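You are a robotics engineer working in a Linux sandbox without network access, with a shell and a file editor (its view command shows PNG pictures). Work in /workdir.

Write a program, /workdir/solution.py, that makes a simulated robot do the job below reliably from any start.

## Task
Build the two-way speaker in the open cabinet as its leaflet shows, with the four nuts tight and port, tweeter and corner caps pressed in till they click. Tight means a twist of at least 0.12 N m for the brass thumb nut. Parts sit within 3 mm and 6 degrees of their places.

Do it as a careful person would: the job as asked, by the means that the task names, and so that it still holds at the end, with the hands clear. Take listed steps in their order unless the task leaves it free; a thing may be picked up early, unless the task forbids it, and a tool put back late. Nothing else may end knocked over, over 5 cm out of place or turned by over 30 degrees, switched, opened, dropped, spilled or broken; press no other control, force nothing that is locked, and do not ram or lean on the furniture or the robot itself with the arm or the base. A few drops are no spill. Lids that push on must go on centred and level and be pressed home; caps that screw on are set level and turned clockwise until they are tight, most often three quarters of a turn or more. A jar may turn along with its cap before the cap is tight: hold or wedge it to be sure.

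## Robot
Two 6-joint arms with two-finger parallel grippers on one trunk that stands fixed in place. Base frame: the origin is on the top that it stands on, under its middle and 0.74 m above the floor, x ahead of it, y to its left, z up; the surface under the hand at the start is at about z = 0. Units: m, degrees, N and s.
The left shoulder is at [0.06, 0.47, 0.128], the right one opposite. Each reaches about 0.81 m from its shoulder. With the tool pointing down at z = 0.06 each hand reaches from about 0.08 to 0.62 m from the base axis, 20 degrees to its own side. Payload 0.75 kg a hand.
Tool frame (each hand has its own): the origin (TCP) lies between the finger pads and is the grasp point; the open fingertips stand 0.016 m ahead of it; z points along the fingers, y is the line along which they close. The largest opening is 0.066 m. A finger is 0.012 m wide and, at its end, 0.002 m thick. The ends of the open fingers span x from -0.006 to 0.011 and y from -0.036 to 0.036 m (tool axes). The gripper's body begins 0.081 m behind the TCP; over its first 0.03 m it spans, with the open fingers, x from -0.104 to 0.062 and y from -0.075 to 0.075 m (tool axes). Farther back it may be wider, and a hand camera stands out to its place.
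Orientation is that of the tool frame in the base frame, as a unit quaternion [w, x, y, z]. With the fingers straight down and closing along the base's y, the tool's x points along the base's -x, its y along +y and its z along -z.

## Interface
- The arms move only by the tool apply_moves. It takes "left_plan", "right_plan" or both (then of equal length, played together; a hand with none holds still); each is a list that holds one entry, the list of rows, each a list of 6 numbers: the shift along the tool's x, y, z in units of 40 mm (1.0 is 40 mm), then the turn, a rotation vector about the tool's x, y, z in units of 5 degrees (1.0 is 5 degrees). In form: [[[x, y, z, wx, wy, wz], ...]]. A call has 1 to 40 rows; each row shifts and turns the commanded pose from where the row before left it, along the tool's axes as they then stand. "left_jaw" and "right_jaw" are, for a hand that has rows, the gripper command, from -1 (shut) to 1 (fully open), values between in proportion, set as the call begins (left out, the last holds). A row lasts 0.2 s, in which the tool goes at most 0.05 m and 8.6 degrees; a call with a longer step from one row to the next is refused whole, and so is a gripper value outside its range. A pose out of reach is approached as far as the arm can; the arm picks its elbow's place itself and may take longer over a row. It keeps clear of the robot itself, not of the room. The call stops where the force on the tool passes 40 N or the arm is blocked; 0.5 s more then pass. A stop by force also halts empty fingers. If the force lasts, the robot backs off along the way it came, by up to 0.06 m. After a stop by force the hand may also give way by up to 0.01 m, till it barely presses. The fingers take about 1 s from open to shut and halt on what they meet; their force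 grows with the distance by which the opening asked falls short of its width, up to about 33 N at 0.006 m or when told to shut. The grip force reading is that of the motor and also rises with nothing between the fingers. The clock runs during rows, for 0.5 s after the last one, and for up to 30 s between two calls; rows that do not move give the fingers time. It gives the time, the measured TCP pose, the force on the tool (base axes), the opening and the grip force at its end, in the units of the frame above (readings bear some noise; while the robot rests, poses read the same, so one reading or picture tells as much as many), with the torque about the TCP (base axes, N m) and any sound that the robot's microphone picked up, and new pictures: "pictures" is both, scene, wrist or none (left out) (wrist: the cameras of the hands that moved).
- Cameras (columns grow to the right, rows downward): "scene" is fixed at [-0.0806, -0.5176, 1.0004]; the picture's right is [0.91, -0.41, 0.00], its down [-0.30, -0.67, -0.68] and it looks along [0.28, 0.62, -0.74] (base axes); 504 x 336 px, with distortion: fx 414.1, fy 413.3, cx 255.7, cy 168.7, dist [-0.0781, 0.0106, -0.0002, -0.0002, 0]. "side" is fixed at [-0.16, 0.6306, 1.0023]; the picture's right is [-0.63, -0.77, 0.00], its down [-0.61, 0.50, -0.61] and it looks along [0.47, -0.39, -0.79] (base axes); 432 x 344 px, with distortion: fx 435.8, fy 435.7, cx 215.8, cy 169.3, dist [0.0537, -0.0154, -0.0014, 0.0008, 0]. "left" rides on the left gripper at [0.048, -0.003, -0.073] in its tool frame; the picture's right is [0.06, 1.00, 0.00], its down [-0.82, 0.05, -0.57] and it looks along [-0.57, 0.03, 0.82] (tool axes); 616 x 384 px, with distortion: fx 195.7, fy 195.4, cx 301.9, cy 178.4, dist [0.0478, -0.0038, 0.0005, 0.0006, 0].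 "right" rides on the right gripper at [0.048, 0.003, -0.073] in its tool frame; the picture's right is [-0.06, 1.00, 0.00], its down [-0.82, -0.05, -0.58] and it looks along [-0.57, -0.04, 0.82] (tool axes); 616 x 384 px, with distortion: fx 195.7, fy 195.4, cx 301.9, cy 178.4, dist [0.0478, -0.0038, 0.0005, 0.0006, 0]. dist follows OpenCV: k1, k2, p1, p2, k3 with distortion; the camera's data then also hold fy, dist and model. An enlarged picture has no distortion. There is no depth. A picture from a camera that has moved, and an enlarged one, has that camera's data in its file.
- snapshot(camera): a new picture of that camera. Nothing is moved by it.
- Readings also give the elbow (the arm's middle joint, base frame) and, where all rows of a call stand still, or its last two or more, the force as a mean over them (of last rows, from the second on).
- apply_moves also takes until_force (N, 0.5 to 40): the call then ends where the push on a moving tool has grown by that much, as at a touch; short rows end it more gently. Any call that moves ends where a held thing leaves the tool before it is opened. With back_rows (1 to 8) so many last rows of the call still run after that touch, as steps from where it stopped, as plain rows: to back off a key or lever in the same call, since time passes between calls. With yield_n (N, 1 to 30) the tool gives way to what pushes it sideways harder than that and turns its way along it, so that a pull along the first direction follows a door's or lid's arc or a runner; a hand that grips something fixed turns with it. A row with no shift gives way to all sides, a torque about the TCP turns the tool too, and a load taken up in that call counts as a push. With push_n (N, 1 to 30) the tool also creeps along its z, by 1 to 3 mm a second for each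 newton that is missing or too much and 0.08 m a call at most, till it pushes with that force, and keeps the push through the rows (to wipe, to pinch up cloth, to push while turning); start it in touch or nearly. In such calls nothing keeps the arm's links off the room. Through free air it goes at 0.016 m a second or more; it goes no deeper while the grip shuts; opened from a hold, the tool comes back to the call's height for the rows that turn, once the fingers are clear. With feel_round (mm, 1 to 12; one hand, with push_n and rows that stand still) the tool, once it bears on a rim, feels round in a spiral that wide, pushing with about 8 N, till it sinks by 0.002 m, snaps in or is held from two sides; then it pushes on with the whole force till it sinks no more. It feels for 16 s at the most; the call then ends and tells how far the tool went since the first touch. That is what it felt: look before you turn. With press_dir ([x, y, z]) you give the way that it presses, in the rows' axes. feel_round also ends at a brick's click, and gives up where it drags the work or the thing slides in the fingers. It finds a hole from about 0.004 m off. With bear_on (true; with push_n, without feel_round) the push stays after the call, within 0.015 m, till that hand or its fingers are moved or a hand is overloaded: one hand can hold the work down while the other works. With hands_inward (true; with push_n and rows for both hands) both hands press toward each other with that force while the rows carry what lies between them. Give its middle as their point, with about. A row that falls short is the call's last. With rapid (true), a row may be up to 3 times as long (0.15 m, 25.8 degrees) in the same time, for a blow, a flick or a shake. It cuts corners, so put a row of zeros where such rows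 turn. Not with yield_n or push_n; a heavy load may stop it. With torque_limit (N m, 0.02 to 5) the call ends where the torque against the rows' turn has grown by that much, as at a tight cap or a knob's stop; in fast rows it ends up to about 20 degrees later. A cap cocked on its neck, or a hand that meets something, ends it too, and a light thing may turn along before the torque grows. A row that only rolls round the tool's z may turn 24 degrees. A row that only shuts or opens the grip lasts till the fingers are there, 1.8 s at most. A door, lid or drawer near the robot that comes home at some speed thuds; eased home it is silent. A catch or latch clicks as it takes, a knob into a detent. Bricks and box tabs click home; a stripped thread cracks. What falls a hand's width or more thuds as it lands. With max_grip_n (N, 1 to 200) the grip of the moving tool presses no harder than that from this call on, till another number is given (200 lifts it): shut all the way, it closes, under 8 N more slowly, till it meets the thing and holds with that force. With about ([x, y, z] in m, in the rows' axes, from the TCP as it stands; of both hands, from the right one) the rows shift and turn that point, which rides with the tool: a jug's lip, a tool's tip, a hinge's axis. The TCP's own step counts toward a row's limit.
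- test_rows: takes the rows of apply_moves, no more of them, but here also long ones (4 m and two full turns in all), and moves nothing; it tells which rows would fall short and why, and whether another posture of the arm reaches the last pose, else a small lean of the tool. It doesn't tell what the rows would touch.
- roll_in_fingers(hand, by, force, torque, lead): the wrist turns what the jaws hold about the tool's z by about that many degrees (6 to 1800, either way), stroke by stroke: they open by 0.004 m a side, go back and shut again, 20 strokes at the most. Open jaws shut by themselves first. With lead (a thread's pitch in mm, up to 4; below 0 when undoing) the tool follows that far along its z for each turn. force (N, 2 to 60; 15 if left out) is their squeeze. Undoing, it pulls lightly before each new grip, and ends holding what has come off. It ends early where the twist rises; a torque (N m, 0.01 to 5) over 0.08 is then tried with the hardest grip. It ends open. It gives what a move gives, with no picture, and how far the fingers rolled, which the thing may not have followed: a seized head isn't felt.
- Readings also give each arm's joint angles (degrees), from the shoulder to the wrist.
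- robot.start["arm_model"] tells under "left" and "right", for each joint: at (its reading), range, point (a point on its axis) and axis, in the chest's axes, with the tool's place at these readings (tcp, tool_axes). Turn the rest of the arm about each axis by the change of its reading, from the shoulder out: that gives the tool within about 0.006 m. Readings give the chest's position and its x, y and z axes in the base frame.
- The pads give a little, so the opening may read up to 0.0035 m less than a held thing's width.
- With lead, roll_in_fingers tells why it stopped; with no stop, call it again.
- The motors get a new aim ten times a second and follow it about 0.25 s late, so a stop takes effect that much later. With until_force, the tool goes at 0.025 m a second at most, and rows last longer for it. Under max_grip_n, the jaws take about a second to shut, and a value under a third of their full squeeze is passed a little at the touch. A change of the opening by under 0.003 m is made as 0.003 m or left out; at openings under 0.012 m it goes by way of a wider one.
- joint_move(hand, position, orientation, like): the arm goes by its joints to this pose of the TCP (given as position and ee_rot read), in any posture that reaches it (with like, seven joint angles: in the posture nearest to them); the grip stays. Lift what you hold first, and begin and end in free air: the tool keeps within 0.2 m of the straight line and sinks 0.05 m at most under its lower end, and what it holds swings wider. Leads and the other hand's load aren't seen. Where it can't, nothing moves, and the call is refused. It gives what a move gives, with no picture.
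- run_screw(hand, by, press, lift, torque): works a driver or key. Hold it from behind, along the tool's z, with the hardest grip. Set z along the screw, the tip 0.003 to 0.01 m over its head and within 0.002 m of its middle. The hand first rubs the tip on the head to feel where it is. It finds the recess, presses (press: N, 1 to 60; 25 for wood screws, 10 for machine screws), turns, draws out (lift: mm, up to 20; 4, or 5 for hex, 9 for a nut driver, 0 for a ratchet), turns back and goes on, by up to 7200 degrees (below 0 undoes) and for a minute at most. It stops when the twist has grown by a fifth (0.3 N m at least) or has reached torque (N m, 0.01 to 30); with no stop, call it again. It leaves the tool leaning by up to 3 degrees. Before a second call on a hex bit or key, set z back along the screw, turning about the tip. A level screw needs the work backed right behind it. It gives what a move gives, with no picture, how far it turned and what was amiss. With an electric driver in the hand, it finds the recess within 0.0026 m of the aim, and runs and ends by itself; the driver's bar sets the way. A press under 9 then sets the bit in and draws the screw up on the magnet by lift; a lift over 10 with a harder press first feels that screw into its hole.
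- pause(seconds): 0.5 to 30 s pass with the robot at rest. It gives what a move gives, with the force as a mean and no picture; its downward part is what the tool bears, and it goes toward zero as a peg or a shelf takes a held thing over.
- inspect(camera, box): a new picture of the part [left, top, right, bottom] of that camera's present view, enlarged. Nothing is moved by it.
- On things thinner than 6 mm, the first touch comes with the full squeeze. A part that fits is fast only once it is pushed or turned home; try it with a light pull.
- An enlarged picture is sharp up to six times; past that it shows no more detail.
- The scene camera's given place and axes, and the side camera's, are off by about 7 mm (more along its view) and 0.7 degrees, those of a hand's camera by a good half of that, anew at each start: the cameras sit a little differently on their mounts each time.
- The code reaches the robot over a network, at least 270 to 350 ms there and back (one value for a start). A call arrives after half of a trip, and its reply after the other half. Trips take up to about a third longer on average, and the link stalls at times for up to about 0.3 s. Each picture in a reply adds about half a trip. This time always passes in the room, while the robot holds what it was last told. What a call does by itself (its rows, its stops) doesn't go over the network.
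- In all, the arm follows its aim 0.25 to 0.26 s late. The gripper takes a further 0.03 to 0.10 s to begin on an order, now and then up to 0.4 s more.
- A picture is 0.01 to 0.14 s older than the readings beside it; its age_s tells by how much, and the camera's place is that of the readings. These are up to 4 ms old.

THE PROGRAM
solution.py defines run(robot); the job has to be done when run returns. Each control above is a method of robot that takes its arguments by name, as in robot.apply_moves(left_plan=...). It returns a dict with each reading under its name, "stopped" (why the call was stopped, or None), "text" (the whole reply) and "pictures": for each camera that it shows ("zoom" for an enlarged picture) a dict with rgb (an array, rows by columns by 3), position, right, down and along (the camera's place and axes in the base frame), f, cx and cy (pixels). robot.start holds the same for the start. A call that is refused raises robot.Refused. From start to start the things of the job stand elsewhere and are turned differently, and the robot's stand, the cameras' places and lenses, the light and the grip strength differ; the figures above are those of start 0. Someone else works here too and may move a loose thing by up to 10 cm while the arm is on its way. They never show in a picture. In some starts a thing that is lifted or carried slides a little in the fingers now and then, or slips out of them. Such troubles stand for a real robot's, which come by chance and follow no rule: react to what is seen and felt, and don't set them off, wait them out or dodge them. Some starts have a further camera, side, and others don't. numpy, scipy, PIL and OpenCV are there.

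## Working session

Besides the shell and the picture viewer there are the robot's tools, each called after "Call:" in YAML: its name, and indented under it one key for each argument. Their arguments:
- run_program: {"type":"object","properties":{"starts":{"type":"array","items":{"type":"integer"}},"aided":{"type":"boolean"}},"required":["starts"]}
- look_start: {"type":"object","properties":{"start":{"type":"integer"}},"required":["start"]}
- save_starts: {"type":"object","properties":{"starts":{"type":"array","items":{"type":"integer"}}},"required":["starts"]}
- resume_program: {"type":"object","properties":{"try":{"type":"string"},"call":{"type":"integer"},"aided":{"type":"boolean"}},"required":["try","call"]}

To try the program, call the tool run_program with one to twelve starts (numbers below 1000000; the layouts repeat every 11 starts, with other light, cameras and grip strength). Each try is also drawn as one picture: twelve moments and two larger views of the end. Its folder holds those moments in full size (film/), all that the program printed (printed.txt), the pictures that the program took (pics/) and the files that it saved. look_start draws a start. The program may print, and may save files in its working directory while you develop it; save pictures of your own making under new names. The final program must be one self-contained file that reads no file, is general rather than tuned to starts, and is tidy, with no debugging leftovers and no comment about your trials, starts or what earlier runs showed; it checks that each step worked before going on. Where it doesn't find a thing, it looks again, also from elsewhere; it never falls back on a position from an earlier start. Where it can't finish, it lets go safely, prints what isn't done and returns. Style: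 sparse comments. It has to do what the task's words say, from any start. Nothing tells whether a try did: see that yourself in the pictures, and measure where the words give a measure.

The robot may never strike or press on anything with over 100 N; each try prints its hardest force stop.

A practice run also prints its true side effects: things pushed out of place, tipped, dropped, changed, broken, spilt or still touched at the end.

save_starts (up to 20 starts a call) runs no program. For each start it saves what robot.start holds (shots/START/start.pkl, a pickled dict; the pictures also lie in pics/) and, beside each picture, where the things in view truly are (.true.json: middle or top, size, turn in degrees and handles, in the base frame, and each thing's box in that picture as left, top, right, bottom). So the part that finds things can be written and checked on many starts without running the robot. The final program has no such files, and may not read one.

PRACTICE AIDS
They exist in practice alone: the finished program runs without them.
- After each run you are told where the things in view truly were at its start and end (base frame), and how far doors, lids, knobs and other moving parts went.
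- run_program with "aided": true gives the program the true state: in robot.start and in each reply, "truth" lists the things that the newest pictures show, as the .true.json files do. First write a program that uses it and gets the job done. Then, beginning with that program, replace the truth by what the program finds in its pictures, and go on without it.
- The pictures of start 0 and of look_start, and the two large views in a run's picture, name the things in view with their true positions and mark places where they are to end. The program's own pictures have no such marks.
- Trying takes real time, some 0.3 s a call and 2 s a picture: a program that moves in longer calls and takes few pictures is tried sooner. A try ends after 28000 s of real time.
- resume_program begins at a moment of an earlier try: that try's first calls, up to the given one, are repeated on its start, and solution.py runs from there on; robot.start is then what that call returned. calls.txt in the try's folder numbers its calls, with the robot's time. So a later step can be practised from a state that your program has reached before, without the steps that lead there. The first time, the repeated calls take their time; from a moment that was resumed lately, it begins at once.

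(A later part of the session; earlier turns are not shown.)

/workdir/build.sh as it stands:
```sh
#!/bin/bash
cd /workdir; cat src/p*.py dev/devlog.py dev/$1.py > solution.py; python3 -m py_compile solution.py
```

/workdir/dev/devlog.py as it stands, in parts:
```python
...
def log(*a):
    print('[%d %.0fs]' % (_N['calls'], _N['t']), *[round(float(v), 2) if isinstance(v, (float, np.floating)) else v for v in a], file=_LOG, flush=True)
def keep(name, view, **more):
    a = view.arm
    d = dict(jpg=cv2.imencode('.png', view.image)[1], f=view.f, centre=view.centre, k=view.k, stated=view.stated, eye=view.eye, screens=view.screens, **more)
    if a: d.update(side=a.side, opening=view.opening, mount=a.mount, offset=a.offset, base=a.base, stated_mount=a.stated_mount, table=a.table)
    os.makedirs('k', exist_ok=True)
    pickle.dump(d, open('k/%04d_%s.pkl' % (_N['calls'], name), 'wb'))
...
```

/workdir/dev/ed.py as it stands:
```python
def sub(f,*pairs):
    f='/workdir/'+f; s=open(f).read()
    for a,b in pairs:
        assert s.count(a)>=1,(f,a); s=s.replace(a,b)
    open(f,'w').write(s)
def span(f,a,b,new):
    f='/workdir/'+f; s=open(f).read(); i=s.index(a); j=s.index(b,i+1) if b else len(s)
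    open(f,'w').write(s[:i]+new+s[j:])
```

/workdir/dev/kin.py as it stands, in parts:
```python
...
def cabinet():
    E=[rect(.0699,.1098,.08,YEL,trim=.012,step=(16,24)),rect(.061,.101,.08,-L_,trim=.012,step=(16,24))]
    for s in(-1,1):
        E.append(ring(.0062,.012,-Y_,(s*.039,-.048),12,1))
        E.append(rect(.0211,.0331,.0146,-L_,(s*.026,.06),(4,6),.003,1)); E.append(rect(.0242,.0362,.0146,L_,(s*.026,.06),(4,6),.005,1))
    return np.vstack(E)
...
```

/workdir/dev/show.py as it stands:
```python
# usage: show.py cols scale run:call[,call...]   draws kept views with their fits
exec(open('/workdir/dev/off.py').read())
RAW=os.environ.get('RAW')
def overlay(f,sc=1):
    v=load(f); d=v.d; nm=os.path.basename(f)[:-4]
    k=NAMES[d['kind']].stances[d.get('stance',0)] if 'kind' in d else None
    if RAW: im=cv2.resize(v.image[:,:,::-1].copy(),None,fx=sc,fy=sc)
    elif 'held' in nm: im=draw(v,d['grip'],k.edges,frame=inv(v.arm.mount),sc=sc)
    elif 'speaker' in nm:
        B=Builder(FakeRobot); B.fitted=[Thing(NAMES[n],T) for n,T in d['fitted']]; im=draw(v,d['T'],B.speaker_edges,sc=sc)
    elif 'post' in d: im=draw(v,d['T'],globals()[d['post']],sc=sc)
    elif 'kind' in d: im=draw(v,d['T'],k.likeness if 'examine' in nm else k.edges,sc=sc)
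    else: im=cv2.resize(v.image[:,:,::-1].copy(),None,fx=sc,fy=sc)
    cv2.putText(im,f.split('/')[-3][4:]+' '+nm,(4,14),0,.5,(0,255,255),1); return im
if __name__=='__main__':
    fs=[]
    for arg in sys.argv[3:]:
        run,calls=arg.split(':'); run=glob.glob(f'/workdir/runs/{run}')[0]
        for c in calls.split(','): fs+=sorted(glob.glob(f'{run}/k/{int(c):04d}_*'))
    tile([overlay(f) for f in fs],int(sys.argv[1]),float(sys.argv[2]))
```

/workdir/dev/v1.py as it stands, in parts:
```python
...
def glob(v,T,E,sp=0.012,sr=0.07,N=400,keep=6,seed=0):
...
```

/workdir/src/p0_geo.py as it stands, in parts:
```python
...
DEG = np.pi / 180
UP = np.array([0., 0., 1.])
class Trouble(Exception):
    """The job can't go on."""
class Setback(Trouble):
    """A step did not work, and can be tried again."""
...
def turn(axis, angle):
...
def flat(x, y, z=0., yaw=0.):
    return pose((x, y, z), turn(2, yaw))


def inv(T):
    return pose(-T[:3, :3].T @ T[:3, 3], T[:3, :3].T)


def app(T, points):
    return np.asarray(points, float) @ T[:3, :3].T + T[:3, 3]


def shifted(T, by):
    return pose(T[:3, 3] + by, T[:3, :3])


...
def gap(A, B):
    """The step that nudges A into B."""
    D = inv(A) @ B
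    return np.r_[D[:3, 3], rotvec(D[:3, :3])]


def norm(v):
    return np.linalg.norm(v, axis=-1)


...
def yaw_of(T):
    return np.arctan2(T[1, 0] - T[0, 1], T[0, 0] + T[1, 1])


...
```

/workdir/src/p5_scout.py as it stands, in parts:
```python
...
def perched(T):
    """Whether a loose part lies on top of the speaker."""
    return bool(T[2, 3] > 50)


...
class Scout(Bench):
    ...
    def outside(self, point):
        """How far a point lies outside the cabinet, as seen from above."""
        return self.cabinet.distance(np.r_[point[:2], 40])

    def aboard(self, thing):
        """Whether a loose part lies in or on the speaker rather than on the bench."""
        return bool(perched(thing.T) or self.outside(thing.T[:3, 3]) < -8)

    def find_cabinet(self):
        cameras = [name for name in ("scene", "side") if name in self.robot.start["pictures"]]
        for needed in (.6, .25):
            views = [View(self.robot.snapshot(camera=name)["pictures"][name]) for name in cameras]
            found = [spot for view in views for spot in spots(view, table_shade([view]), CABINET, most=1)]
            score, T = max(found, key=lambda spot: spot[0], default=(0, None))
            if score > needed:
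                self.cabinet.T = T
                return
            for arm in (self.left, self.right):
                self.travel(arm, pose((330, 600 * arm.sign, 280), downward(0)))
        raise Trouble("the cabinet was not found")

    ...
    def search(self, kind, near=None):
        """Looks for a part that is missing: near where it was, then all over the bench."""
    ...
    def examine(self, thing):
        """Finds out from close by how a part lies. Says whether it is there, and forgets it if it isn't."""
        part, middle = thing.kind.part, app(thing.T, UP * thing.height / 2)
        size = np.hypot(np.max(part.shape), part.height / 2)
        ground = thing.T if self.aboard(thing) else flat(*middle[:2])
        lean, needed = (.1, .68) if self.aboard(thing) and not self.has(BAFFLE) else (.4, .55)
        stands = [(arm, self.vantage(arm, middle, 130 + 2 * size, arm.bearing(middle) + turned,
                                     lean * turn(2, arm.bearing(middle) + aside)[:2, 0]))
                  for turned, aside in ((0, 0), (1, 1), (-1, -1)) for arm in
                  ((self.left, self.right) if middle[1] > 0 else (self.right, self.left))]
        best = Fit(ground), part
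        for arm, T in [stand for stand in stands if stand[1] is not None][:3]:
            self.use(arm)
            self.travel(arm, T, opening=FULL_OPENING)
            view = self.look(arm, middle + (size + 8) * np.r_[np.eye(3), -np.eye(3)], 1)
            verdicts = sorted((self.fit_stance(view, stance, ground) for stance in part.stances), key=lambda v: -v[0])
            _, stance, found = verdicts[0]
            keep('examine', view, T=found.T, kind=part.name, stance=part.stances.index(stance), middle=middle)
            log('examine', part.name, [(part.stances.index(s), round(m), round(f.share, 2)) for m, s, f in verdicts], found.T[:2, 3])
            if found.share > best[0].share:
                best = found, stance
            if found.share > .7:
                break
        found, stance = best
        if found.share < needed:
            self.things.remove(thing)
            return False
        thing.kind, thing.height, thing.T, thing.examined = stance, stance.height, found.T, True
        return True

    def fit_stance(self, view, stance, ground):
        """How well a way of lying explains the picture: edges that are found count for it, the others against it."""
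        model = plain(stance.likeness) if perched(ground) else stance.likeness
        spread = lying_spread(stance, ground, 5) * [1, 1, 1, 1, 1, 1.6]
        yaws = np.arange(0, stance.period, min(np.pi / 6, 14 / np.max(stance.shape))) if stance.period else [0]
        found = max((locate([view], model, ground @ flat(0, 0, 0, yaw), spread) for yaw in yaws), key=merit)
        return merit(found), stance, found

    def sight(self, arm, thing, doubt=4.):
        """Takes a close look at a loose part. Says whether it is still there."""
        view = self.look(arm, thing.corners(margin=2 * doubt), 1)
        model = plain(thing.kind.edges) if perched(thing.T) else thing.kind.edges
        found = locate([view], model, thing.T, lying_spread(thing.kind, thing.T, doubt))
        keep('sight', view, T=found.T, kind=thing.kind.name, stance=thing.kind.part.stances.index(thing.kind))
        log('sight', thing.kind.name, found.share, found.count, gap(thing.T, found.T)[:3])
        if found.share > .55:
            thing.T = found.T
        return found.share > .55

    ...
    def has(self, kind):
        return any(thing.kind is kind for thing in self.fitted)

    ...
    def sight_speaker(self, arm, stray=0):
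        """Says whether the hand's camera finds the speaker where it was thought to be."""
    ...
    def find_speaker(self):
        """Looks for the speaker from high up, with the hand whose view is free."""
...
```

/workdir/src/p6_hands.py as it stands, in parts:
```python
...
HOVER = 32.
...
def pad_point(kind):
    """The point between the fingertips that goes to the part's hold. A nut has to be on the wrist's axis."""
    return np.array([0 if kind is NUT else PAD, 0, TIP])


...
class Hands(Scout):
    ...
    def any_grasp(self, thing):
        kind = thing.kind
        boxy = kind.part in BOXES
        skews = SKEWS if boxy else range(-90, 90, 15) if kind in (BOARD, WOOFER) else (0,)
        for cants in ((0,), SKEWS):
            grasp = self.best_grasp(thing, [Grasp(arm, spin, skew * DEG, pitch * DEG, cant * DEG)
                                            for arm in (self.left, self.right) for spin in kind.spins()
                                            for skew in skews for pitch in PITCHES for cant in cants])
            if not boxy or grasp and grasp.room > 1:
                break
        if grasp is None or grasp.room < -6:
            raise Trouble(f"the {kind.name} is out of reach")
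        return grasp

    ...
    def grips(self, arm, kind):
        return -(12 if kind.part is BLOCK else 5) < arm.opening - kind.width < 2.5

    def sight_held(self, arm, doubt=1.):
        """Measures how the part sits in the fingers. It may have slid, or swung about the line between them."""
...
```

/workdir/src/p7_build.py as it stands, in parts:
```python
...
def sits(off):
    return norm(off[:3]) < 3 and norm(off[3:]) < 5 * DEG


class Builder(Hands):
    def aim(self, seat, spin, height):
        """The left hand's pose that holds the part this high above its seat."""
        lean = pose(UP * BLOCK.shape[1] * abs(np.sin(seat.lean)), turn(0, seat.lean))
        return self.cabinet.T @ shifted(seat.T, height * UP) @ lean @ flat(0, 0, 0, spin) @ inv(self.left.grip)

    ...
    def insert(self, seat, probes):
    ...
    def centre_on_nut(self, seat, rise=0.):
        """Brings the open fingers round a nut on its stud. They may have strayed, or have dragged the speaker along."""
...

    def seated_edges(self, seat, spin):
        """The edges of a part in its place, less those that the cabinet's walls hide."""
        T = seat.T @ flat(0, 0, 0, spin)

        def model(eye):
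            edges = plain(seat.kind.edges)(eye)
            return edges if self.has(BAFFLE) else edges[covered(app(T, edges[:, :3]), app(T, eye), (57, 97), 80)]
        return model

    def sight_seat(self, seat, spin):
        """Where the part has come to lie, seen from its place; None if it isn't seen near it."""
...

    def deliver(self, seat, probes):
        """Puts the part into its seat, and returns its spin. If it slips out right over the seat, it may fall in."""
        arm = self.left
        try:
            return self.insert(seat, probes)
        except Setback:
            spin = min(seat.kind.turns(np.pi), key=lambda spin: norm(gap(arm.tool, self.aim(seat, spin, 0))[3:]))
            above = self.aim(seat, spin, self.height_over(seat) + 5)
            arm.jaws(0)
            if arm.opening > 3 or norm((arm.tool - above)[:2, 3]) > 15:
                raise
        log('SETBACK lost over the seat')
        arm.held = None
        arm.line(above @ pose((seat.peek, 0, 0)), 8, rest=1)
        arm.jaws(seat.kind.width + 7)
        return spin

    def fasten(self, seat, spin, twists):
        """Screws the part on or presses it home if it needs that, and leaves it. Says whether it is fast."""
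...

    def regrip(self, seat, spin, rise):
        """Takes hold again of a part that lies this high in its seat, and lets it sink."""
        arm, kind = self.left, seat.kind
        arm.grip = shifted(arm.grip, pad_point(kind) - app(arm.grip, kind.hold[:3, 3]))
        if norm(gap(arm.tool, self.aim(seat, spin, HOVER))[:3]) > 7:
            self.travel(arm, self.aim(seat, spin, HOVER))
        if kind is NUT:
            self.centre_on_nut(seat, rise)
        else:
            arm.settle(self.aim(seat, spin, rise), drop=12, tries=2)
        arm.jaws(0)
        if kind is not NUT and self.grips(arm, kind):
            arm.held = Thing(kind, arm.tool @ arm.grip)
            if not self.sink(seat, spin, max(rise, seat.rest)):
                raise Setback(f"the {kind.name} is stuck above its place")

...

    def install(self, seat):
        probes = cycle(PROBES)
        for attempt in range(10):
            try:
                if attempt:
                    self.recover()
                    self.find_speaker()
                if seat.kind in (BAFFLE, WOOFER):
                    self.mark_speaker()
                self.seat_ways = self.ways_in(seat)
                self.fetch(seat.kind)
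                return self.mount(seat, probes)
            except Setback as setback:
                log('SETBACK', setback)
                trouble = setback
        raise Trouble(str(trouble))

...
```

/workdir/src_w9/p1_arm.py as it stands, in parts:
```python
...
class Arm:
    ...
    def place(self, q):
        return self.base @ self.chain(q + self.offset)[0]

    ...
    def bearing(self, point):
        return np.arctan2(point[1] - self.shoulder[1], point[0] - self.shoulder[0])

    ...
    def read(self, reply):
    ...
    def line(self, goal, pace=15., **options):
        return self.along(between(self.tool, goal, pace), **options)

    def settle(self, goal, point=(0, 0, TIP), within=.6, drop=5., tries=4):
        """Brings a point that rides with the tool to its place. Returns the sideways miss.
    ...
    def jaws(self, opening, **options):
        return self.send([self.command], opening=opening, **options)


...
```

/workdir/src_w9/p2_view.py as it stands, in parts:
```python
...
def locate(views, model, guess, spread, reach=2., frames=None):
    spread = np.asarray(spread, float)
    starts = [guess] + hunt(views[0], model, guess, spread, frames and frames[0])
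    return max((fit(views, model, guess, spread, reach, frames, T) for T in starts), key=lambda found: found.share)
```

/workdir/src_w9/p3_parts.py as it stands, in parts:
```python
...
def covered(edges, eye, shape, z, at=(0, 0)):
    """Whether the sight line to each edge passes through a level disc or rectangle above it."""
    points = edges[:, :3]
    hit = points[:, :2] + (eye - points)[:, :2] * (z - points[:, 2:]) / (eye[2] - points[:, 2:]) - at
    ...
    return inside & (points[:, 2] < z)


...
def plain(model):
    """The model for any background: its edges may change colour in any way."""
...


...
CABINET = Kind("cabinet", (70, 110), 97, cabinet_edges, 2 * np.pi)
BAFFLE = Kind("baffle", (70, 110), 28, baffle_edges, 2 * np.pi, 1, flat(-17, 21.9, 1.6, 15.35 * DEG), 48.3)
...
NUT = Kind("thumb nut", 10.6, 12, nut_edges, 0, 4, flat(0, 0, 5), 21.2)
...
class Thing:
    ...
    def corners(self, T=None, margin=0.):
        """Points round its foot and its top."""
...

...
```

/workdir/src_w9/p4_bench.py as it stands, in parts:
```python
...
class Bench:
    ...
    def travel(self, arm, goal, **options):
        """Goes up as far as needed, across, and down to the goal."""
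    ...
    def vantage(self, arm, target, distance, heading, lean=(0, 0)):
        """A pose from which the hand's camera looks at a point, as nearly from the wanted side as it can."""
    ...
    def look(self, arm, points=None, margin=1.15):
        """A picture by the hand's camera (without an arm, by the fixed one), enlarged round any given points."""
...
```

```bash
cd /workdir && for s in 82 83 85 86 90 92; do echo == $s; grep "DROPPED\|\] seat [cdb][^o]\|SETBACK the\|inside\|examine\|TROUBLE\|\] take" runs/039_start$s/log.txt | sed 's/array//g; s/damping //; s/  */ /g; s/ skew 0.0//; s/ cant 0.0//' | cut -c1-135; done
```

```text
== 82
[72 185s] take crossover left spin 180.0 pitch 0.0 room 28.48 miss 0.74 high -0.68
[86 206s] DROPPED crossover 37.03 [ -3.81 -10.4 0. ]
[91 212s] seat crossover 0.2 22 [ 1.14 0.1 -0. ] [ 0. 0. -1.1]
[94 217s] seat crossover 0.23 27 [0.62 0.35 0. ] [-0. -0. -1.21]
[97 222s] seat crossover 0.2 23 [0.29 0.2 0. ] [-0. -0. -1.]
[99 226s] inside crossover [(48, 0, ([ 10., -64., 16.]), 16), (46, 0, ([ 10., -64., 18.]), 17)]
[101 231s] examine crossover [(0, 80, 0.9)] [305.63 195.71]
[101 231s] SETBACK the crossover did not come to sit in its place
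[112 252s] take crossover left spin 0.0 pitch 24.0 skew -75.0 room 10.82 miss 0.68 high 1.57
[134 294s] take crossover left spin 0.0 pitch 0.0 room 24.19 miss 1.54 high -1.85
[156 327s] seat crossover 0.75 81 [ 0.41 -0.41 0.01] [-0. 0.01 0.05]
[168 358s] take block left spin 0.0 pitch -12.0 room 17.36 miss 1.97 high -5.37
[178 381s] take block left spin 180.0 pitch 12.0 room 18.7 miss 0.21 high 0.97
[194 411s] take block left spin 0.0 pitch 0.0 room 20.48 miss 0.25 high -0.47
[208 432s] DROPPED block 26.1 [-4.32 -1.6 0. ]
[213 439s] seat block 0.66 38 [-1.83 0.3 0. ] [-0.01 -0. -0.43]
[226 468s] take block right spin 0.0 pitch -12.0 room 14.85 miss 0.04 high -1.04
[249 515s] take block left spin 180.0 pitch 0.0 room 25.36 miss 1.63 high -1.83
[263 536s] DROPPED block 35.3 [-0.89 1.6 0. ]
[268 542s] seat block 1.0 58 [0.08 0.45 0. ] [-0. 0. 1.19]
[274 557s] take brace left spin 0.0 pitch 0.0 room 41.35 miss 0.97 high -0.59
[288 581s] DROPPED brace 49.06 [ 2.43 -0.71 0. ]
[293 586s] seat brace 0.91 41 [-0. 0.33 0. ] [-0.01 0. 0.29]
== 83
[71 182s] take crossover left spin 180.0 pitch 0.0 room 22.61 miss 0.8 high 1.42
[85 205s] DROPPED crossover 75.55 [ 0.66 -5.51 0. ]
[90 210s] seat crossover 0.18 20 [-1.63 -0.97 -0. ] [-0. 0. 1.63]
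[93 215s] seat crossover 0.14 16 [ 0.44 0.27 -0. ] [ 0. -0. 0.69]
[96 220s] seat crossover 0.16 19 [1.59 0.09 0.01] [-0. -0. 0.37]
[98 224s] inside crossover [(25, 0, ([ 3., -73., 18.]), 14)]
[100 230s] examine crossover [(0, 52, 0.79)] [288.14 185.9 ]
[100 230s] SETBACK the crossover did not come to sit in its place
[114 257s] take crossover left spin 0.0 pitch 24.0 skew -90.0 room 8.89 miss 0.78 high 0.65
[117 261s] SETBACK the crossover slipped out of the fingers
[120 266s] inside crossover [(52, 0, ([ 0., -73., 17.]), 14), (42, 0, ([ 0., -73., 15.]), 13)]
[122 271s] examine crossover [(0, 72, 0.87)] [288.25 188.7 ]
[130 288s] inside crossover [(58, 0, ([ 0., -73., 17.]), 14), (-19, 0, ([ 0., -73., 11.]), 7)]
[132 293s] examine crossover [(0, 72, 0.87)] [288.05 188.7 ]
[136 306s] inside crossover [(50, 0, ([ 0., -73., 15.]), 14), (43, 0, ([ 0., -73., 17.]), 14)]
[138 311s] examine crossover [(0, 74, 0.88)] [288.24 188.61]
[142 324s] inside crossover [(60, 0, ([ 0., -73., 15.]), 14), (46, 0, ([ 0., -73., 17.]), 14)]
[144 329s] examine crossover [(0, 72, 0.87)] [288.23 188.57]
[148 342s] inside crossover [(50, 0, ([ 0., -73., 15.]), 14), (50, 0, ([ 0., -73., 17.]), 14)]
[150 347s] examine crossover [(0, 72, 0.87)] [288.19 188.69]
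[154 359s] inside crossover [(53, 0, ([ -0., -73., 14.]), 14), (50, 0, ([ 0., -73., 17.]), 14), (-5, 0, ([ -1., -74., 30.]), 7)]
[156 364s] examine crossover [(0, 80, 0.9)] [288.25 188.6 ]
[162 381s] take crossover left spin 0.0 pitch 24.0 skew -90.0 room 11.31 miss 0.29 high -0.32
[180 416s] take crossover left spin 0.0 pitch 0.0 room 36.6 miss 0.26 high -0.05
[202 449s] seat crossover 0.73 83 [-0.18 0.28 0.01] [-0. 0.01 -0.01]
[211 469s] take block left spin 180.0 pitch -12.0 room 12.88 miss 0.34 high 0.53
[227 500s] take block left spin 0.0 pitch 0.0 room 49.46 miss 0.98 high -0.33
[242 524s] DROPPED block 51.74 [2.63 1.98 0. ]
[247 530s] seat block 0.4 23 [-0.75 -0.88 0. ] [-0. -0. 0.24]
[250 534s] seat block 0.33 19 [-0.88 -0.16 -0. ] [-0. -0. -2.12]
[253 540s] seat block 0.74 43 [-0.49 1.33 0. ] [-0. -0. -7.38]
[265 565s] seat block 0.91 53 [ 0.03 -0.56 0. ] [-0.01 0. -0.67]
[272 588s] examine block [(0, 56, 1.0), (2, -18, 0.51), (1, -41, 0.32)] [446.83 -66.52]
[284 614s] take block right spin 0.0 pitch 0.0 room 24.2 miss 1.19 high 2.34
[296 636s] examine block [(0, 42, 0.89), (2, -23, 0.47), (1, -44, 0.36)] [109.39 -30.05]
[303 656s] take block left spin 180.0 pitch 0.0 room 17.23 miss 0.81 high 0.19
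[317 680s] DROPPED block 55.87 [-6.95 2.27 0. ]
[322 685s] seat block 0.67 39 [-1.09 -0.24 5.06] [-0.32 1.01 -0.18]
[325 690s] seat block 0.5 29 [ 0.17 2.66 -0. ] [-0. 0. 4.83]
[328 695s] seat block 0.4 23 [-0.16 3.53 0. ] [-0. -0. 3.52]
[330 700s] inside block [(58, 0, ([19., 59., 11.]), 11), (33, 0, ([23., 54., 21.]), 10), (27, 2, ([20., 59., 13.]), 10), (24, 2, ([20.,
[332 706s] examine block [(0, 53, 1.0), (1, 52, 0.85), (2, 26, 0.74)] [422.07 169.9 ]
[332 706s] SETBACK the block did not come to sit in its place
[342 729s] take block left spin 0.0 pitch 0.0 room -4.14 miss inf high 36.36
[349 760s] SETBACK the left arm was stopped on its way
[359 789s] take block left spin 180.0 pitch 0.0 room -4.49 miss inf high 38.49
[371 826s] take block left spin 0.0 pitch 0.0 skew -24.0 room -4.44 miss inf high 7.34
[376 840s] inside block [(58, 0, ([49., 64., 8.]), 1), (58, 0, ([-1., 71., 8.]), 4), (44, 2, ([45., 65., 11.]), 13), (44, 2, ([45., 65.
[378 848s] examine block [(0, 49, 1.0), (2, 29, 0.76), (1, 14, 0.68)] [427.6 128.9]
[387 874s] take block left spin 180.0 pitch 0.0 room -3.87 miss inf high 8.69
[400 910s] take block left spin 0.0 pitch 0.0 room 6.23 miss inf high 8.46
[404 923s] TROUBLE the block is out of reach
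== 85
[69 170s] take crossover right spin 0.0 pitch 0.0 skew 30.0 room 23.8 miss 0.97 high 1.74
[86 205s] take crossover left spin 0.0 pitch 0.0 room 31.9 miss 0.64 high 1.07
[100 225s] DROPPED crossover 21.26 [-3.05 5.86 0. ]
[105 231s] seat crossover 0.14 15 [-2.46 0.63 -0. ] [-0. -0. 0.92]
[108 235s] seat crossover 0.19 22 [-3.12 0.45 0. ] [ 0. -0. 0.51]
[111 240s] seat crossover 0.2 23 [-0.22 -0.06 -0. ] [-0. -0. 0.68]
[113 244s] inside crossover [(87, 0, ([ 6., -28., 17.]), 15), (67, 0, ([ 6., -28., 16.]), 15), (-25, 0, ([ 9., -28., 33.]), 23)]
[115 248s] examine crossover [(0, 92, 0.94)] [347.3 199.09]
[115 248s] SETBACK the crossover did not come to sit in its place
[126 267s] take crossover left spin 180.0 pitch 0.0 room 24.09 miss 0.65 high -1.1
[148 295s] seat crossover 0.81 91 [-0.5 -0.28 0.65] [-0.01 0.31 0.83]
[154 310s] take block left spin 0.0 pitch 0.0 room 17.19 miss 0.91 high 1.69
[168 332s] DROPPED block 65.27 [-1.57 0.53 0. ]
[173 336s] seat block 1.0 58 [-0.32 0.94 -0.01] [-0. -0. -0.35]
[185 359s] take block left spin 180.0 pitch -24.0 room 21.4 miss 2.28 high -1.83
[201 387s] take block left spin 0.0 pitch 0.0 room 25.99 miss 0.36 high 0.31
[215 409s] DROPPED block 38.61 [2.56 0.5 0. ]
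[220 414s] seat block 0.78 45 [-0.63 1.04 0.01] [-0. 0. 0.05]
[226 429s] take brace left spin 180.0 pitch 0.0 room 28.75 miss 0.82 high 0.02
[239 447s] DROPPED brace 48.75 [-1.61 -0.51 0. ]
[244 451s] seat brace 0.82 37 [ 0. -0.02 -0. ] [0. 0. 0.36]
== 86
[65 165s] take crossover left spin 180.0 pitch 0.0 room 22.49 miss 0.94 high 0.15
[79 185s] DROPPED crossover 20.69 [-1.48 -1.51 0. ]
[84 190s] seat crossover 0.71 77 [-0.36 0.58 0. ] [0. 0.01 0.11]
[90 205s] take block left spin 0.0 pitch 0.0 skew -24.0 room 7.07 miss 0.5 high 1.34
[106 233s] take block left spin 0.0 pitch 0.0 room 29.39 miss 0.86 high 1.08
[120 253s] DROPPED block 50.2 [0.31 8.21 0. ]
[125 258s] seat block 0.57 33 [-1.16 -0.94 4.16] [-1.5 1.17 0.12]
[128 262s] seat block 0.45 26 [-0.52 0.53 -0. ] [-0. -0. 1.59]
[131 268s] seat block 0.41 24 [-0.07 0.86 -0. ] [-0. 0. 1.43]
[133 272s] inside block [(40, 0, ([-34., 59., 10.]), 13), (32, 2, ([-32., 59., 20.]), 8), (32, 2, ([-32., 59., 37.]), 5), (23, 0, ([-33
[135 277s] examine block [(2, 27, 0.74), (1, 19, 0.7), (0, 16, 0.72)] [422.96 214.55]
[135 277s] SETBACK the block did not come to sit in its place
[148 308s] take block left spin 0.0 pitch 0.0 skew 12.0 room 4.21 miss inf high 11.71
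[154 328s] inside block [(52, 2, ([-30., 60., 12.]), 9), (43, 0, ([-32., 60., 10.]), 11), (27, 2, ([-30., 61., 15.]), 9), (23, 0, ([-31
[156 333s] examine block [(1, 32, 0.76), (2, 26, 0.73), (0, 20, 0.74)] [412.19 213.5 ]
[168 358s] take block left spin 0.0 pitch 0.0 room 8.14 miss 0.57 high -1.35
[173 367s] examine block [(1, 22, 0.71), (0, 17, 0.74), (2, -3, 0.59)] [413.37 212.27]
[187 397s] take block left spin 180.0 pitch 12.0 room 6.67 miss 2.79 high -2.32
[192 409s] examine block [(2, 32, 0.76), (0, 30, 0.81), (1, 27, 0.73)] [424.74 215.18]
[201 435s] take block left spin 0.0 pitch 0.0 skew -12.0 room 7.44 miss inf high 7.12
[211 464s] take block left spin 180.0 pitch -12.0 room 3.39 miss inf high 10.79
[216 473s] inside block [(44, 2, ([-30., 62., 13.]), 10), (44, 2, ([-30., 62., 17.]), 9), (36, 0, ([-31., 62., 10.]), 9), (36, 0, ([-25
[218 478s] examine block [(1, 24, 0.72), (0, 23, 0.76), (2, 22, 0.71)] [414.41 214.54]
[227 499s] take block left spin 0.0 pitch 0.0 room 9.48 miss 1.06 high 0.66
[232 508s] examine block [(0, 48, 1.0), (1, 32, 0.76), (2, 14, 0.67)] [427.08 207.81]
[247 553s] take block left spin 0.0 pitch 0.0 cant -12.0 room 1.76 miss 1.7 high 1.13
[259 574s] examine block [(0, 58, 1.0), (2, -28, 0.44), (1, -47, 0.35)] [269.73 487.22]
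[271 595s] take block left spin 0.0 pitch 0.0 room 24.54 miss 1.21 high 1.09
[299 636s] seat block 1.0 58 [-0.61 -0.93 -0.02] [-0. -0. 0.11]
[302 645s] examine block [(0, 47, 1.0), (1, 3, 0.62), (2, -13, 0.52)] [ 473.87 -187.54]
[314 667s] take block right spin 0.0 pitch 0.0 room 58.27 miss 0.61 high -1.18
[327 697s] examine block [(0, 53, 0.97), (2, -3, 0.59), (1, -23, 0.47)] [110.69 89.96]
[336 717s] take block left spin 0.0 pitch 0.0 room 23.98 miss 0.77 high -0.32
[350 738s] DROPPED block 54.2 [ 0.28 -1.57 0. ]
[355 743s] seat block 0.9 52 [ 1.02 -0.08 1.77] [-0.92 -0.02 0.08]
[361 757s] take brace left spin 180.0 pitch 0.0 room 19.57 miss 0.85 high -0.77
[374 776s] DROPPED brace 56.71 [ 2.08 -0.48 0. ]
[379 781s] seat brace 0.43 20 [0. 0.86 0. ] [-0. 0. 0.61]
[382 786s] seat brace 0.73 32 [ 0. -1.48 0. ] [0. 0. 2.13]
== 90
[72 178s] take crossover right spin 0.0 pitch 0.0 skew 60.0 room 62.36 miss 1.61 high -0.5
[92 217s] take crossover left spin 0.0 pitch 0.0 room 35.01 miss 0.66 high 1.38
[106 241s] DROPPED crossover 81.41 [-3.14 -2.74 0. ]
[111 246s] seat crossover 0.15 16 [-0.74 -0.26 -0. ] [ 0. -0. 0.17]
[114 250s] seat crossover 0.14 16 [ 0.03 0.27 -0. ] [ 0. 0. -0.41]
[117 255s] seat crossover 0.16 18 [-1.23 0.03 0. ] [-0. -0. 1.21]
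[119 259s] inside crossover [(86, 0, ([ -1., -68., 17.]), 15), (66, 0, ([ -1., -68., 16.]), 15)]
[121 264s] examine crossover [(0, 90, 0.93)] [282.13 203.16]
[121 264s] SETBACK the crossover did not come to sit in its place
[132 285s] take crossover left spin 180.0 pitch 12.0 skew -90.0 room 6.13 miss 0.5 high -1.13
[149 318s] take crossover left spin 0.0 pitch 0.0 room 50.11 miss 0.46 high 1.65
[174 354s] seat crossover 0.79 89 [1.03 0.41 0.01] [-0. 0.01 -0.25]
[183 376s] take block left spin 0.0 pitch -12.0 room 13.14 miss 0.67 high -0.29
[199 404s] take block left spin 0.0 pitch 0.0 room 38.83 miss 0.49 high 0.6
[213 425s] DROPPED block 36.19 [-0.01 -2.63 0. ]
[218 431s] seat block 1.0 58 [0.71 0.63 0.01] [0. 0. 0.59]
[228 455s] take block right spin 0.0 pitch -40.0 skew -24.0 room 46.15 miss 0.37 high -0.06
[246 495s] take block left spin 180.0 pitch 0.0 room 37.62 miss 0.88 high -1.77
[260 515s] DROPPED block 15.56 [-2.1 -1.13 0. ]
[265 522s] seat block 0.93 54 [-4.41 0.49 3.48] [-0.39 2.6 -0.23]
[268 526s] seat block 0.91 53 [-2.27 0.34 2.55] [-0.2 1.06 -0.63]
[279 546s] seat block 0.98 57 [-3.41 0.81 3.01] [-0.28 3.56 -0.06]
[282 552s] seat block 0.93 54 [-1.71 0.85 2.34] [-0.31 1.23 -0.03]
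[291 571s] SETBACK the block is stuck above its place
[309 605s] take block left spin 0.0 pitch 0.0 room 19.38 miss 0.49 high 0.51
[331 638s] seat block 0.97 56 [0.63 0.55 0.02] [-0. 0. 0.15]
[337 653s] take brace left spin 180.0 pitch 0.0 room 19.88 miss 0.13 high -0.56
[350 673s] DROPPED brace 58.75 [1.39 1.66 0. ]
[355 678s] seat brace 0.96 44 [-0. -0.21 0. ] [ 0. 0. -0.02]
== 92
[68 167s] take crossover left spin 0.0 pitch 0.0 room 18.8 miss 0.74 high -0.28
[83 190s] DROPPED crossover 18.9 [-0.45 1.13 0. ]
[88 196s] seat crossover 0.88 97 [-1.75 0.21 7.89] [-0.53 0.26 -0.44]
[91 200s] seat crossover 0.83 96 [-2. 0.16 7.7 ] [-0.58 -0.04 -0.61]
[105 224s] seat crossover 0.8 88 [0.79 0.68 0.01] [0. 0.01 0.38]
[111 240s] take block left spin 0.0 pitch 0.0 room 21.8 miss 0.42 high -0.84
[125 262s] DROPPED block 88.38 [-2.83 2.92 0. ]
[130 268s] seat block 0.91 53 [-0. 0.5 2.15] [ 0.81 -0.59 0.91]
[143 297s] take block right spin 0.0 pitch -33.0 room 59.49 miss 1.56 high 2.09
[160 336s] take block left spin 180.0 pitch 0.0 room 46.8 miss 0.36 high 0.61
[174 359s] DROPPED block 74.27 [4.17 3.2 0. ]
[179 364s] seat block 0.64 37 [-0.44 2.36 0. ] [-0. 0. 0.13]
[188 382s] take brace left spin 180.0 pitch 0.0 room 17.11 miss 0.63 high -0.46
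[201 401s] DROPPED brace 52.11 [ 1.83 -0.54 0. ]
[206 406s] seat brace 0.82 45 [ 0.13 0.12 -0. ] [-0. 0. 0.]
```

```bash
cd /workdir && python3 dev/show.py 3 .75 039_start86:135,156,382 039_start83:332,378 039_start82:213
```

```text
(no output)
```

View /tmp/m.png

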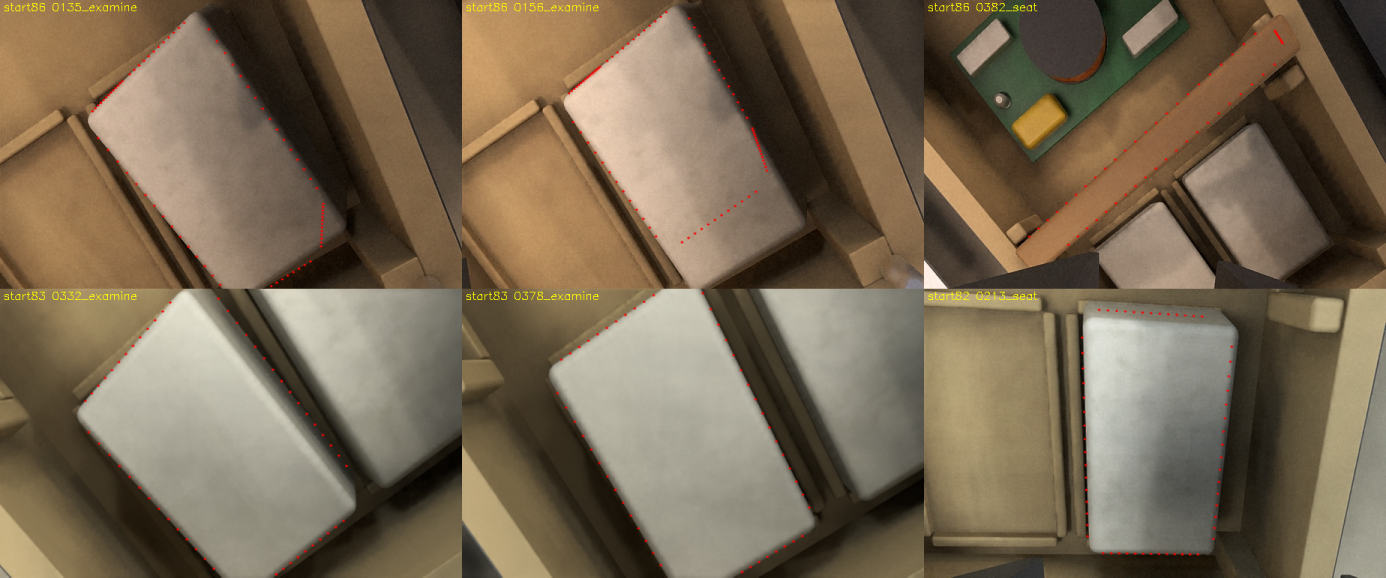

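```bash
cd /workdir && python3 - <<'E'
import glob,re,collections,numpy as np
for f in glob.glob('runs/0[23][0368]_*/log.txt'):
    for l in open(f):
        m=re.match(r'\[(\d+) \S+ seat ([a-z ]+) ([\d.]+) (\d+) \[(.*?)\] \[(.*?)\]',l)
        if m and m[2]!='both':
            o=np.array(m[5].split(),float); r=np.array(m[6].split(),float)
            if (o[2]>.9 or np.linalg.norm(o[:2])>1.9 or np.linalg.norm(r)>2.5) and f>'runs/028': print(f.split('/')[1],m[1],m[2],m[3],o,r)
E
python3 - <<'E'
exec(open('/workdir/dev/ed.py').read())
span('src/p5_scout.py','    def aboard(self, thing):','    def find_cabinet(','''    def aboard(self, T):
        """Whether a part lies in or on the speaker rather than on the bench."""
        return bool(perched(T) or self.outside(T[:3, 3]) < -8)

    def appearance(self, model, T):
        """A part's model for where it lies: on the speaker against any colour, in the cabinet partly behind walls."""
        local = inv(self.cabinet.T) @ T

        def walled(eye):
            edges = model(eye)
            return edges[covered(app(local, edges[:, :3]), app(local, eye), (57, 97), 80)]
        return model if not self.aboard(T) else plain(model) if perched(T) or self.has(BAFFLE) else walled

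''')
sub('src/p5_scout.py',("self.aboard(thing)","self.aboard(thing.T)"),
('''        model = plain(stance.likeness) if perched(ground) else stance.likeness
''',''),
('''        found = max((locate([view], model, ground @ flat(0, 0, 0, yaw), spread) for yaw in yaws), key=merit)
''','''        guesses = [ground @ flat(0, 0, 0, yaw) for yaw in yaws]
        found = max((locate([view], self.appearance(stance.likeness, T), T, spread) for T in guesses), key=merit)
'''),
("model = plain(thing.kind.edges) if perched(thing.T) else thing.kind.edges","model = self.appearance(thing.kind.edges, thing.T)"),
("middle + (size + 8) * np.r_","middle + (1.2 * size + 8) * np.r_"),
("lean, needed = (.1, .68)","lean, needed = (.25, .68)"))
sub('src/p6_hands.py',("self.aboard(thing)","self.aboard(thing.T)"),
("if grasp is None or grasp.room < -6:","if grasp is None or grasp.room < (-1 if self.aboard(thing.T) and not self.has(BAFFLE) else -6):"))
span('src/p7_build.py','    def seated_edges(','    def deliver(','''    def sight_seat(self, seat, spin, views, frames):
        """Where the part has come to lie, seen from its place; None if it isn't surely seen near it.

        The new picture counts together with the earlier views. frames holds the cabinet's pose in each."""
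        guess, twist = seat.T @ flat(0, 0, 0, spin), .02 if seat.kind.period else .001
        views.insert(0, self.look(self.left, Thing(seat.kind, self.cabinet.T @ guess).corners(margin=5), 1))
        frames.insert(0, inv(views[0].eye) @ self.cabinet.T)
        model = self.appearance(plain(seat.kind.edges), self.cabinet.T @ guess)
        seated, raised = (locate(views, model, guess, [1.5, 1.5, rise, .015 * rise, .015 * rise, twist], 2, frames)
                          for rise in (.05, 2))
        found = raised if raised.share > seated.share + .1 and raised.T[2, 3] > guess[2, 3] else seated
        log('seat both', seated.share, gap(guess, seated.T)[:3], raised.share, gap(guess, raised.T)[:3])
        keep('seat', views[0], T=self.cabinet.T @ found.T, kind=seat.kind.name, cab=self.cabinet.T, spin=spin)
        log('seat', seat.kind.name, found.share, found.count, gap(guess, found.T)[:3], gap(guess, found.T)[3:] / DEG)
        off = gap(guess, found.T)
        return off if found.share > (.55 if views[1:] else .7) and norm(off[:2]) < 5 else None

    def inspect_seat(self, seat, spin):
        """Looks at a part that was let go: from where the hand is and, if it doesn't seem to sit, from elsewhere."""
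        arm, off, views, frames = self.left, None, [], []
        for turned in (None, 0, 1.3):
            top = app(self.cabinet.T @ seat.T, UP * seat.kind.height)
            if turned is not None:
                T = self.vantage(arm, top, 140 + 1.5 * np.max(seat.kind.shape), arm.bearing(top) + turned)
                if T is None:
                    continue
                self.travel(arm, T)
            if self.sight_speaker(arm):
                off = self.sight_seat(seat, spin, views, frames)
            else:
                self.find_speaker()
            if off is not None and (sits(off) or views[1:]):
                break
        return off

''')
span('src/p7_build.py','    def regrip(','    def install(','''    def regrip(self, seat, spin, off):
        """Takes hold again of a part that lies so far off its place. Anything but a nut is lifted out."""
        arm, kind = self.left, seat.kind
        arm.grip = shifted(arm.grip, pad_point(kind) - app(arm.grip, kind.hold[:3, 3]))
        goal = shifted(self.aim(seat, spin, 0), turn(2, yaw_of(self.cabinet.T @ seat.T) + spin) @ off[:3])
        if norm(gap(arm.tool, shifted(goal, HOVER * UP))[:3]) > 7:
            self.travel(arm, shifted(goal, HOVER * UP))
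        if kind is NUT:
            self.centre_on_nut(seat, off[2])
        else:
            arm.settle(goal, drop=12, tries=2)
        arm.jaws(0)
        if kind is not NUT and self.grips(arm, kind):
            arm.held = Thing(kind, arm.tool @ arm.grip)
            arm.line(shifted(arm.tool, UP * (seat.entry + 8)), 4, rest=1)
            self.sight_held(arm, 2.)

    def mount(self, seat, probes):
        arm, twists = self.left, []
        arm.sounds = ""
        for attempt in range(5):
            brought = bool(arm.held)
            if brought:
                spin = self.deliver(seat, probes)
            fast = bool(arm.held) == brought and self.fasten(seat, spin, twists)
            self.fitted.append(Thing(seat.kind, seat.T))
            self.cabinet.height = 110 if self.has(BAFFLE) else CABINET.height
            off = self.inspect_seat(seat, spin)
            if fast and off is not None and sits(off):
                return
            self.fitted.pop()
            log('NOT SEATED', fast)
            if off is None:
                self.search(seat.kind, app(self.cabinet.T, seat.T[:3, 3]))
                raise Setback(f"the {seat.kind.name} is not in its place")
            if attempt < 4 and not (seat.ledge and off[2] < 4):
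                self.regrip(seat, spin, off)
        raise Trouble(f"the {seat.kind.name} could not be made fast in its place")

''')
E
```

```text
028_start45 436 washer 0.94 [-0.03  2.1   0.  ] [-0. -0.  0.]
038_start92 80 crossover 0.21 [ 2.76 -1.04  0.  ] [-0.    0.   -0.17]
033_start81 463 brace 0.39 [-0.    3.01  0.  ] [ 0.   -0.   -0.01]
033_start81 466 brace 0.52 [ 0.   -2.05  0.  ] [ 0.    0.   -0.95]
036_start93 146 damping block 0.95 [-1.48 -1.73  4.08] [1.02 0.41 0.19]
028_start902 844 corner cap 1.0 [1.93 0.23 0.  ] [ 0.  0. -0.]
028_start49 346 brace 0.86 [ 3.59 -0.41  0.  ] [ 0.  0. -0.]
033_start80 994 corner cap 1.0 [ 0.72 -2.06  0.  ] [ 0.  0. -0.]
028_start51 218 brace 0.9 [ 2.57 -0.04  0.  ] [-0.    0.    0.03]
028_start52 265 brace 0.87 [2.85 0.58 0.  ] [-0.    0.   -0.03]
030_start60 501 washer 0.88 [ 1.69  1.57 -0.  ] [ 0. -0. -0.]
030_start60 1032 corner cap 0.97 [1.89 1.76 0.  ] [ 0.  0. -0.]
033_start71 520 washer 0.97 [-0.57  2.15  0.  ] [-0. -0.  0.]
036_start84 1142 corner cap 1.0 [ 1.34 -1.94  0.  ] [0. 0. 0.]
028_start919 143 damping block 0.94 [ 1.63 -1.18 -0.57] [-2.04 -0.73  0.15]
028_start919 253 brace 0.51 [3.34 1.28 0.  ] [-0.   0.  -0.9]
030_start70 1085 corner cap 1.0 [ 1.77 -0.7   0.  ] [ 0.  0. -0.]
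033_start73 502 washer 0.97 [0.68 2.47 0.  ] [-0. -0.  0.]
```

```bash
cd /workdir && python3 - <<'E'
exec(open('/workdir/dev/ed.py').read())
span('src/p7_build.py','    def regrip(','    def mount(','''    def regrip(self, seat, spin, off):
        """Goes back to a part that lies so far off its place. Unless turning or pressing will do, it is lifted out."""
        arm, kind = self.left, seat.kind
        arm.grip = shifted(arm.grip, pad_point(kind) - app(arm.grip, kind.hold[:3, 3]))
        goal = shifted(self.aim(seat, spin, 0), turn(2, yaw_of(self.cabinet.T @ seat.T) + spin) @ off[:3])
        if norm(gap(arm.tool, shifted(goal, HOVER * UP))[:3]) > 7:
            self.travel(arm, shifted(goal, HOVER * UP))
        if kind is NUT:
            self.centre_on_nut(seat, off[2])
            arm.jaws(0)
        elif not seat.ledge or off[2] > 4:
            arm.settle(goal, drop=12, tries=2)
            arm.jaws(0)
            if self.grips(arm, kind):
                arm.held = Thing(kind, arm.tool @ arm.grip)
                arm.line(shifted(arm.tool, UP * (seat.entry + 8)), 4, rest=1)
                self.sight_held(arm, 2.)

''')
sub('src/p7_build.py',("            if attempt < 4 and not (seat.ledge and off[2] < 4):","            if attempt < 4:"),
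("return norm(off[:3]) < 3 and norm(off[3:]) < 5 * DEG","return norm(off[:3]) < 3 and off[2] < 1.7 and norm(off[3:]) < 5 * DEG"))
E
echo "- 20" > dev/resume.txt; ./build.sh fall
```

```text
(no output)
```

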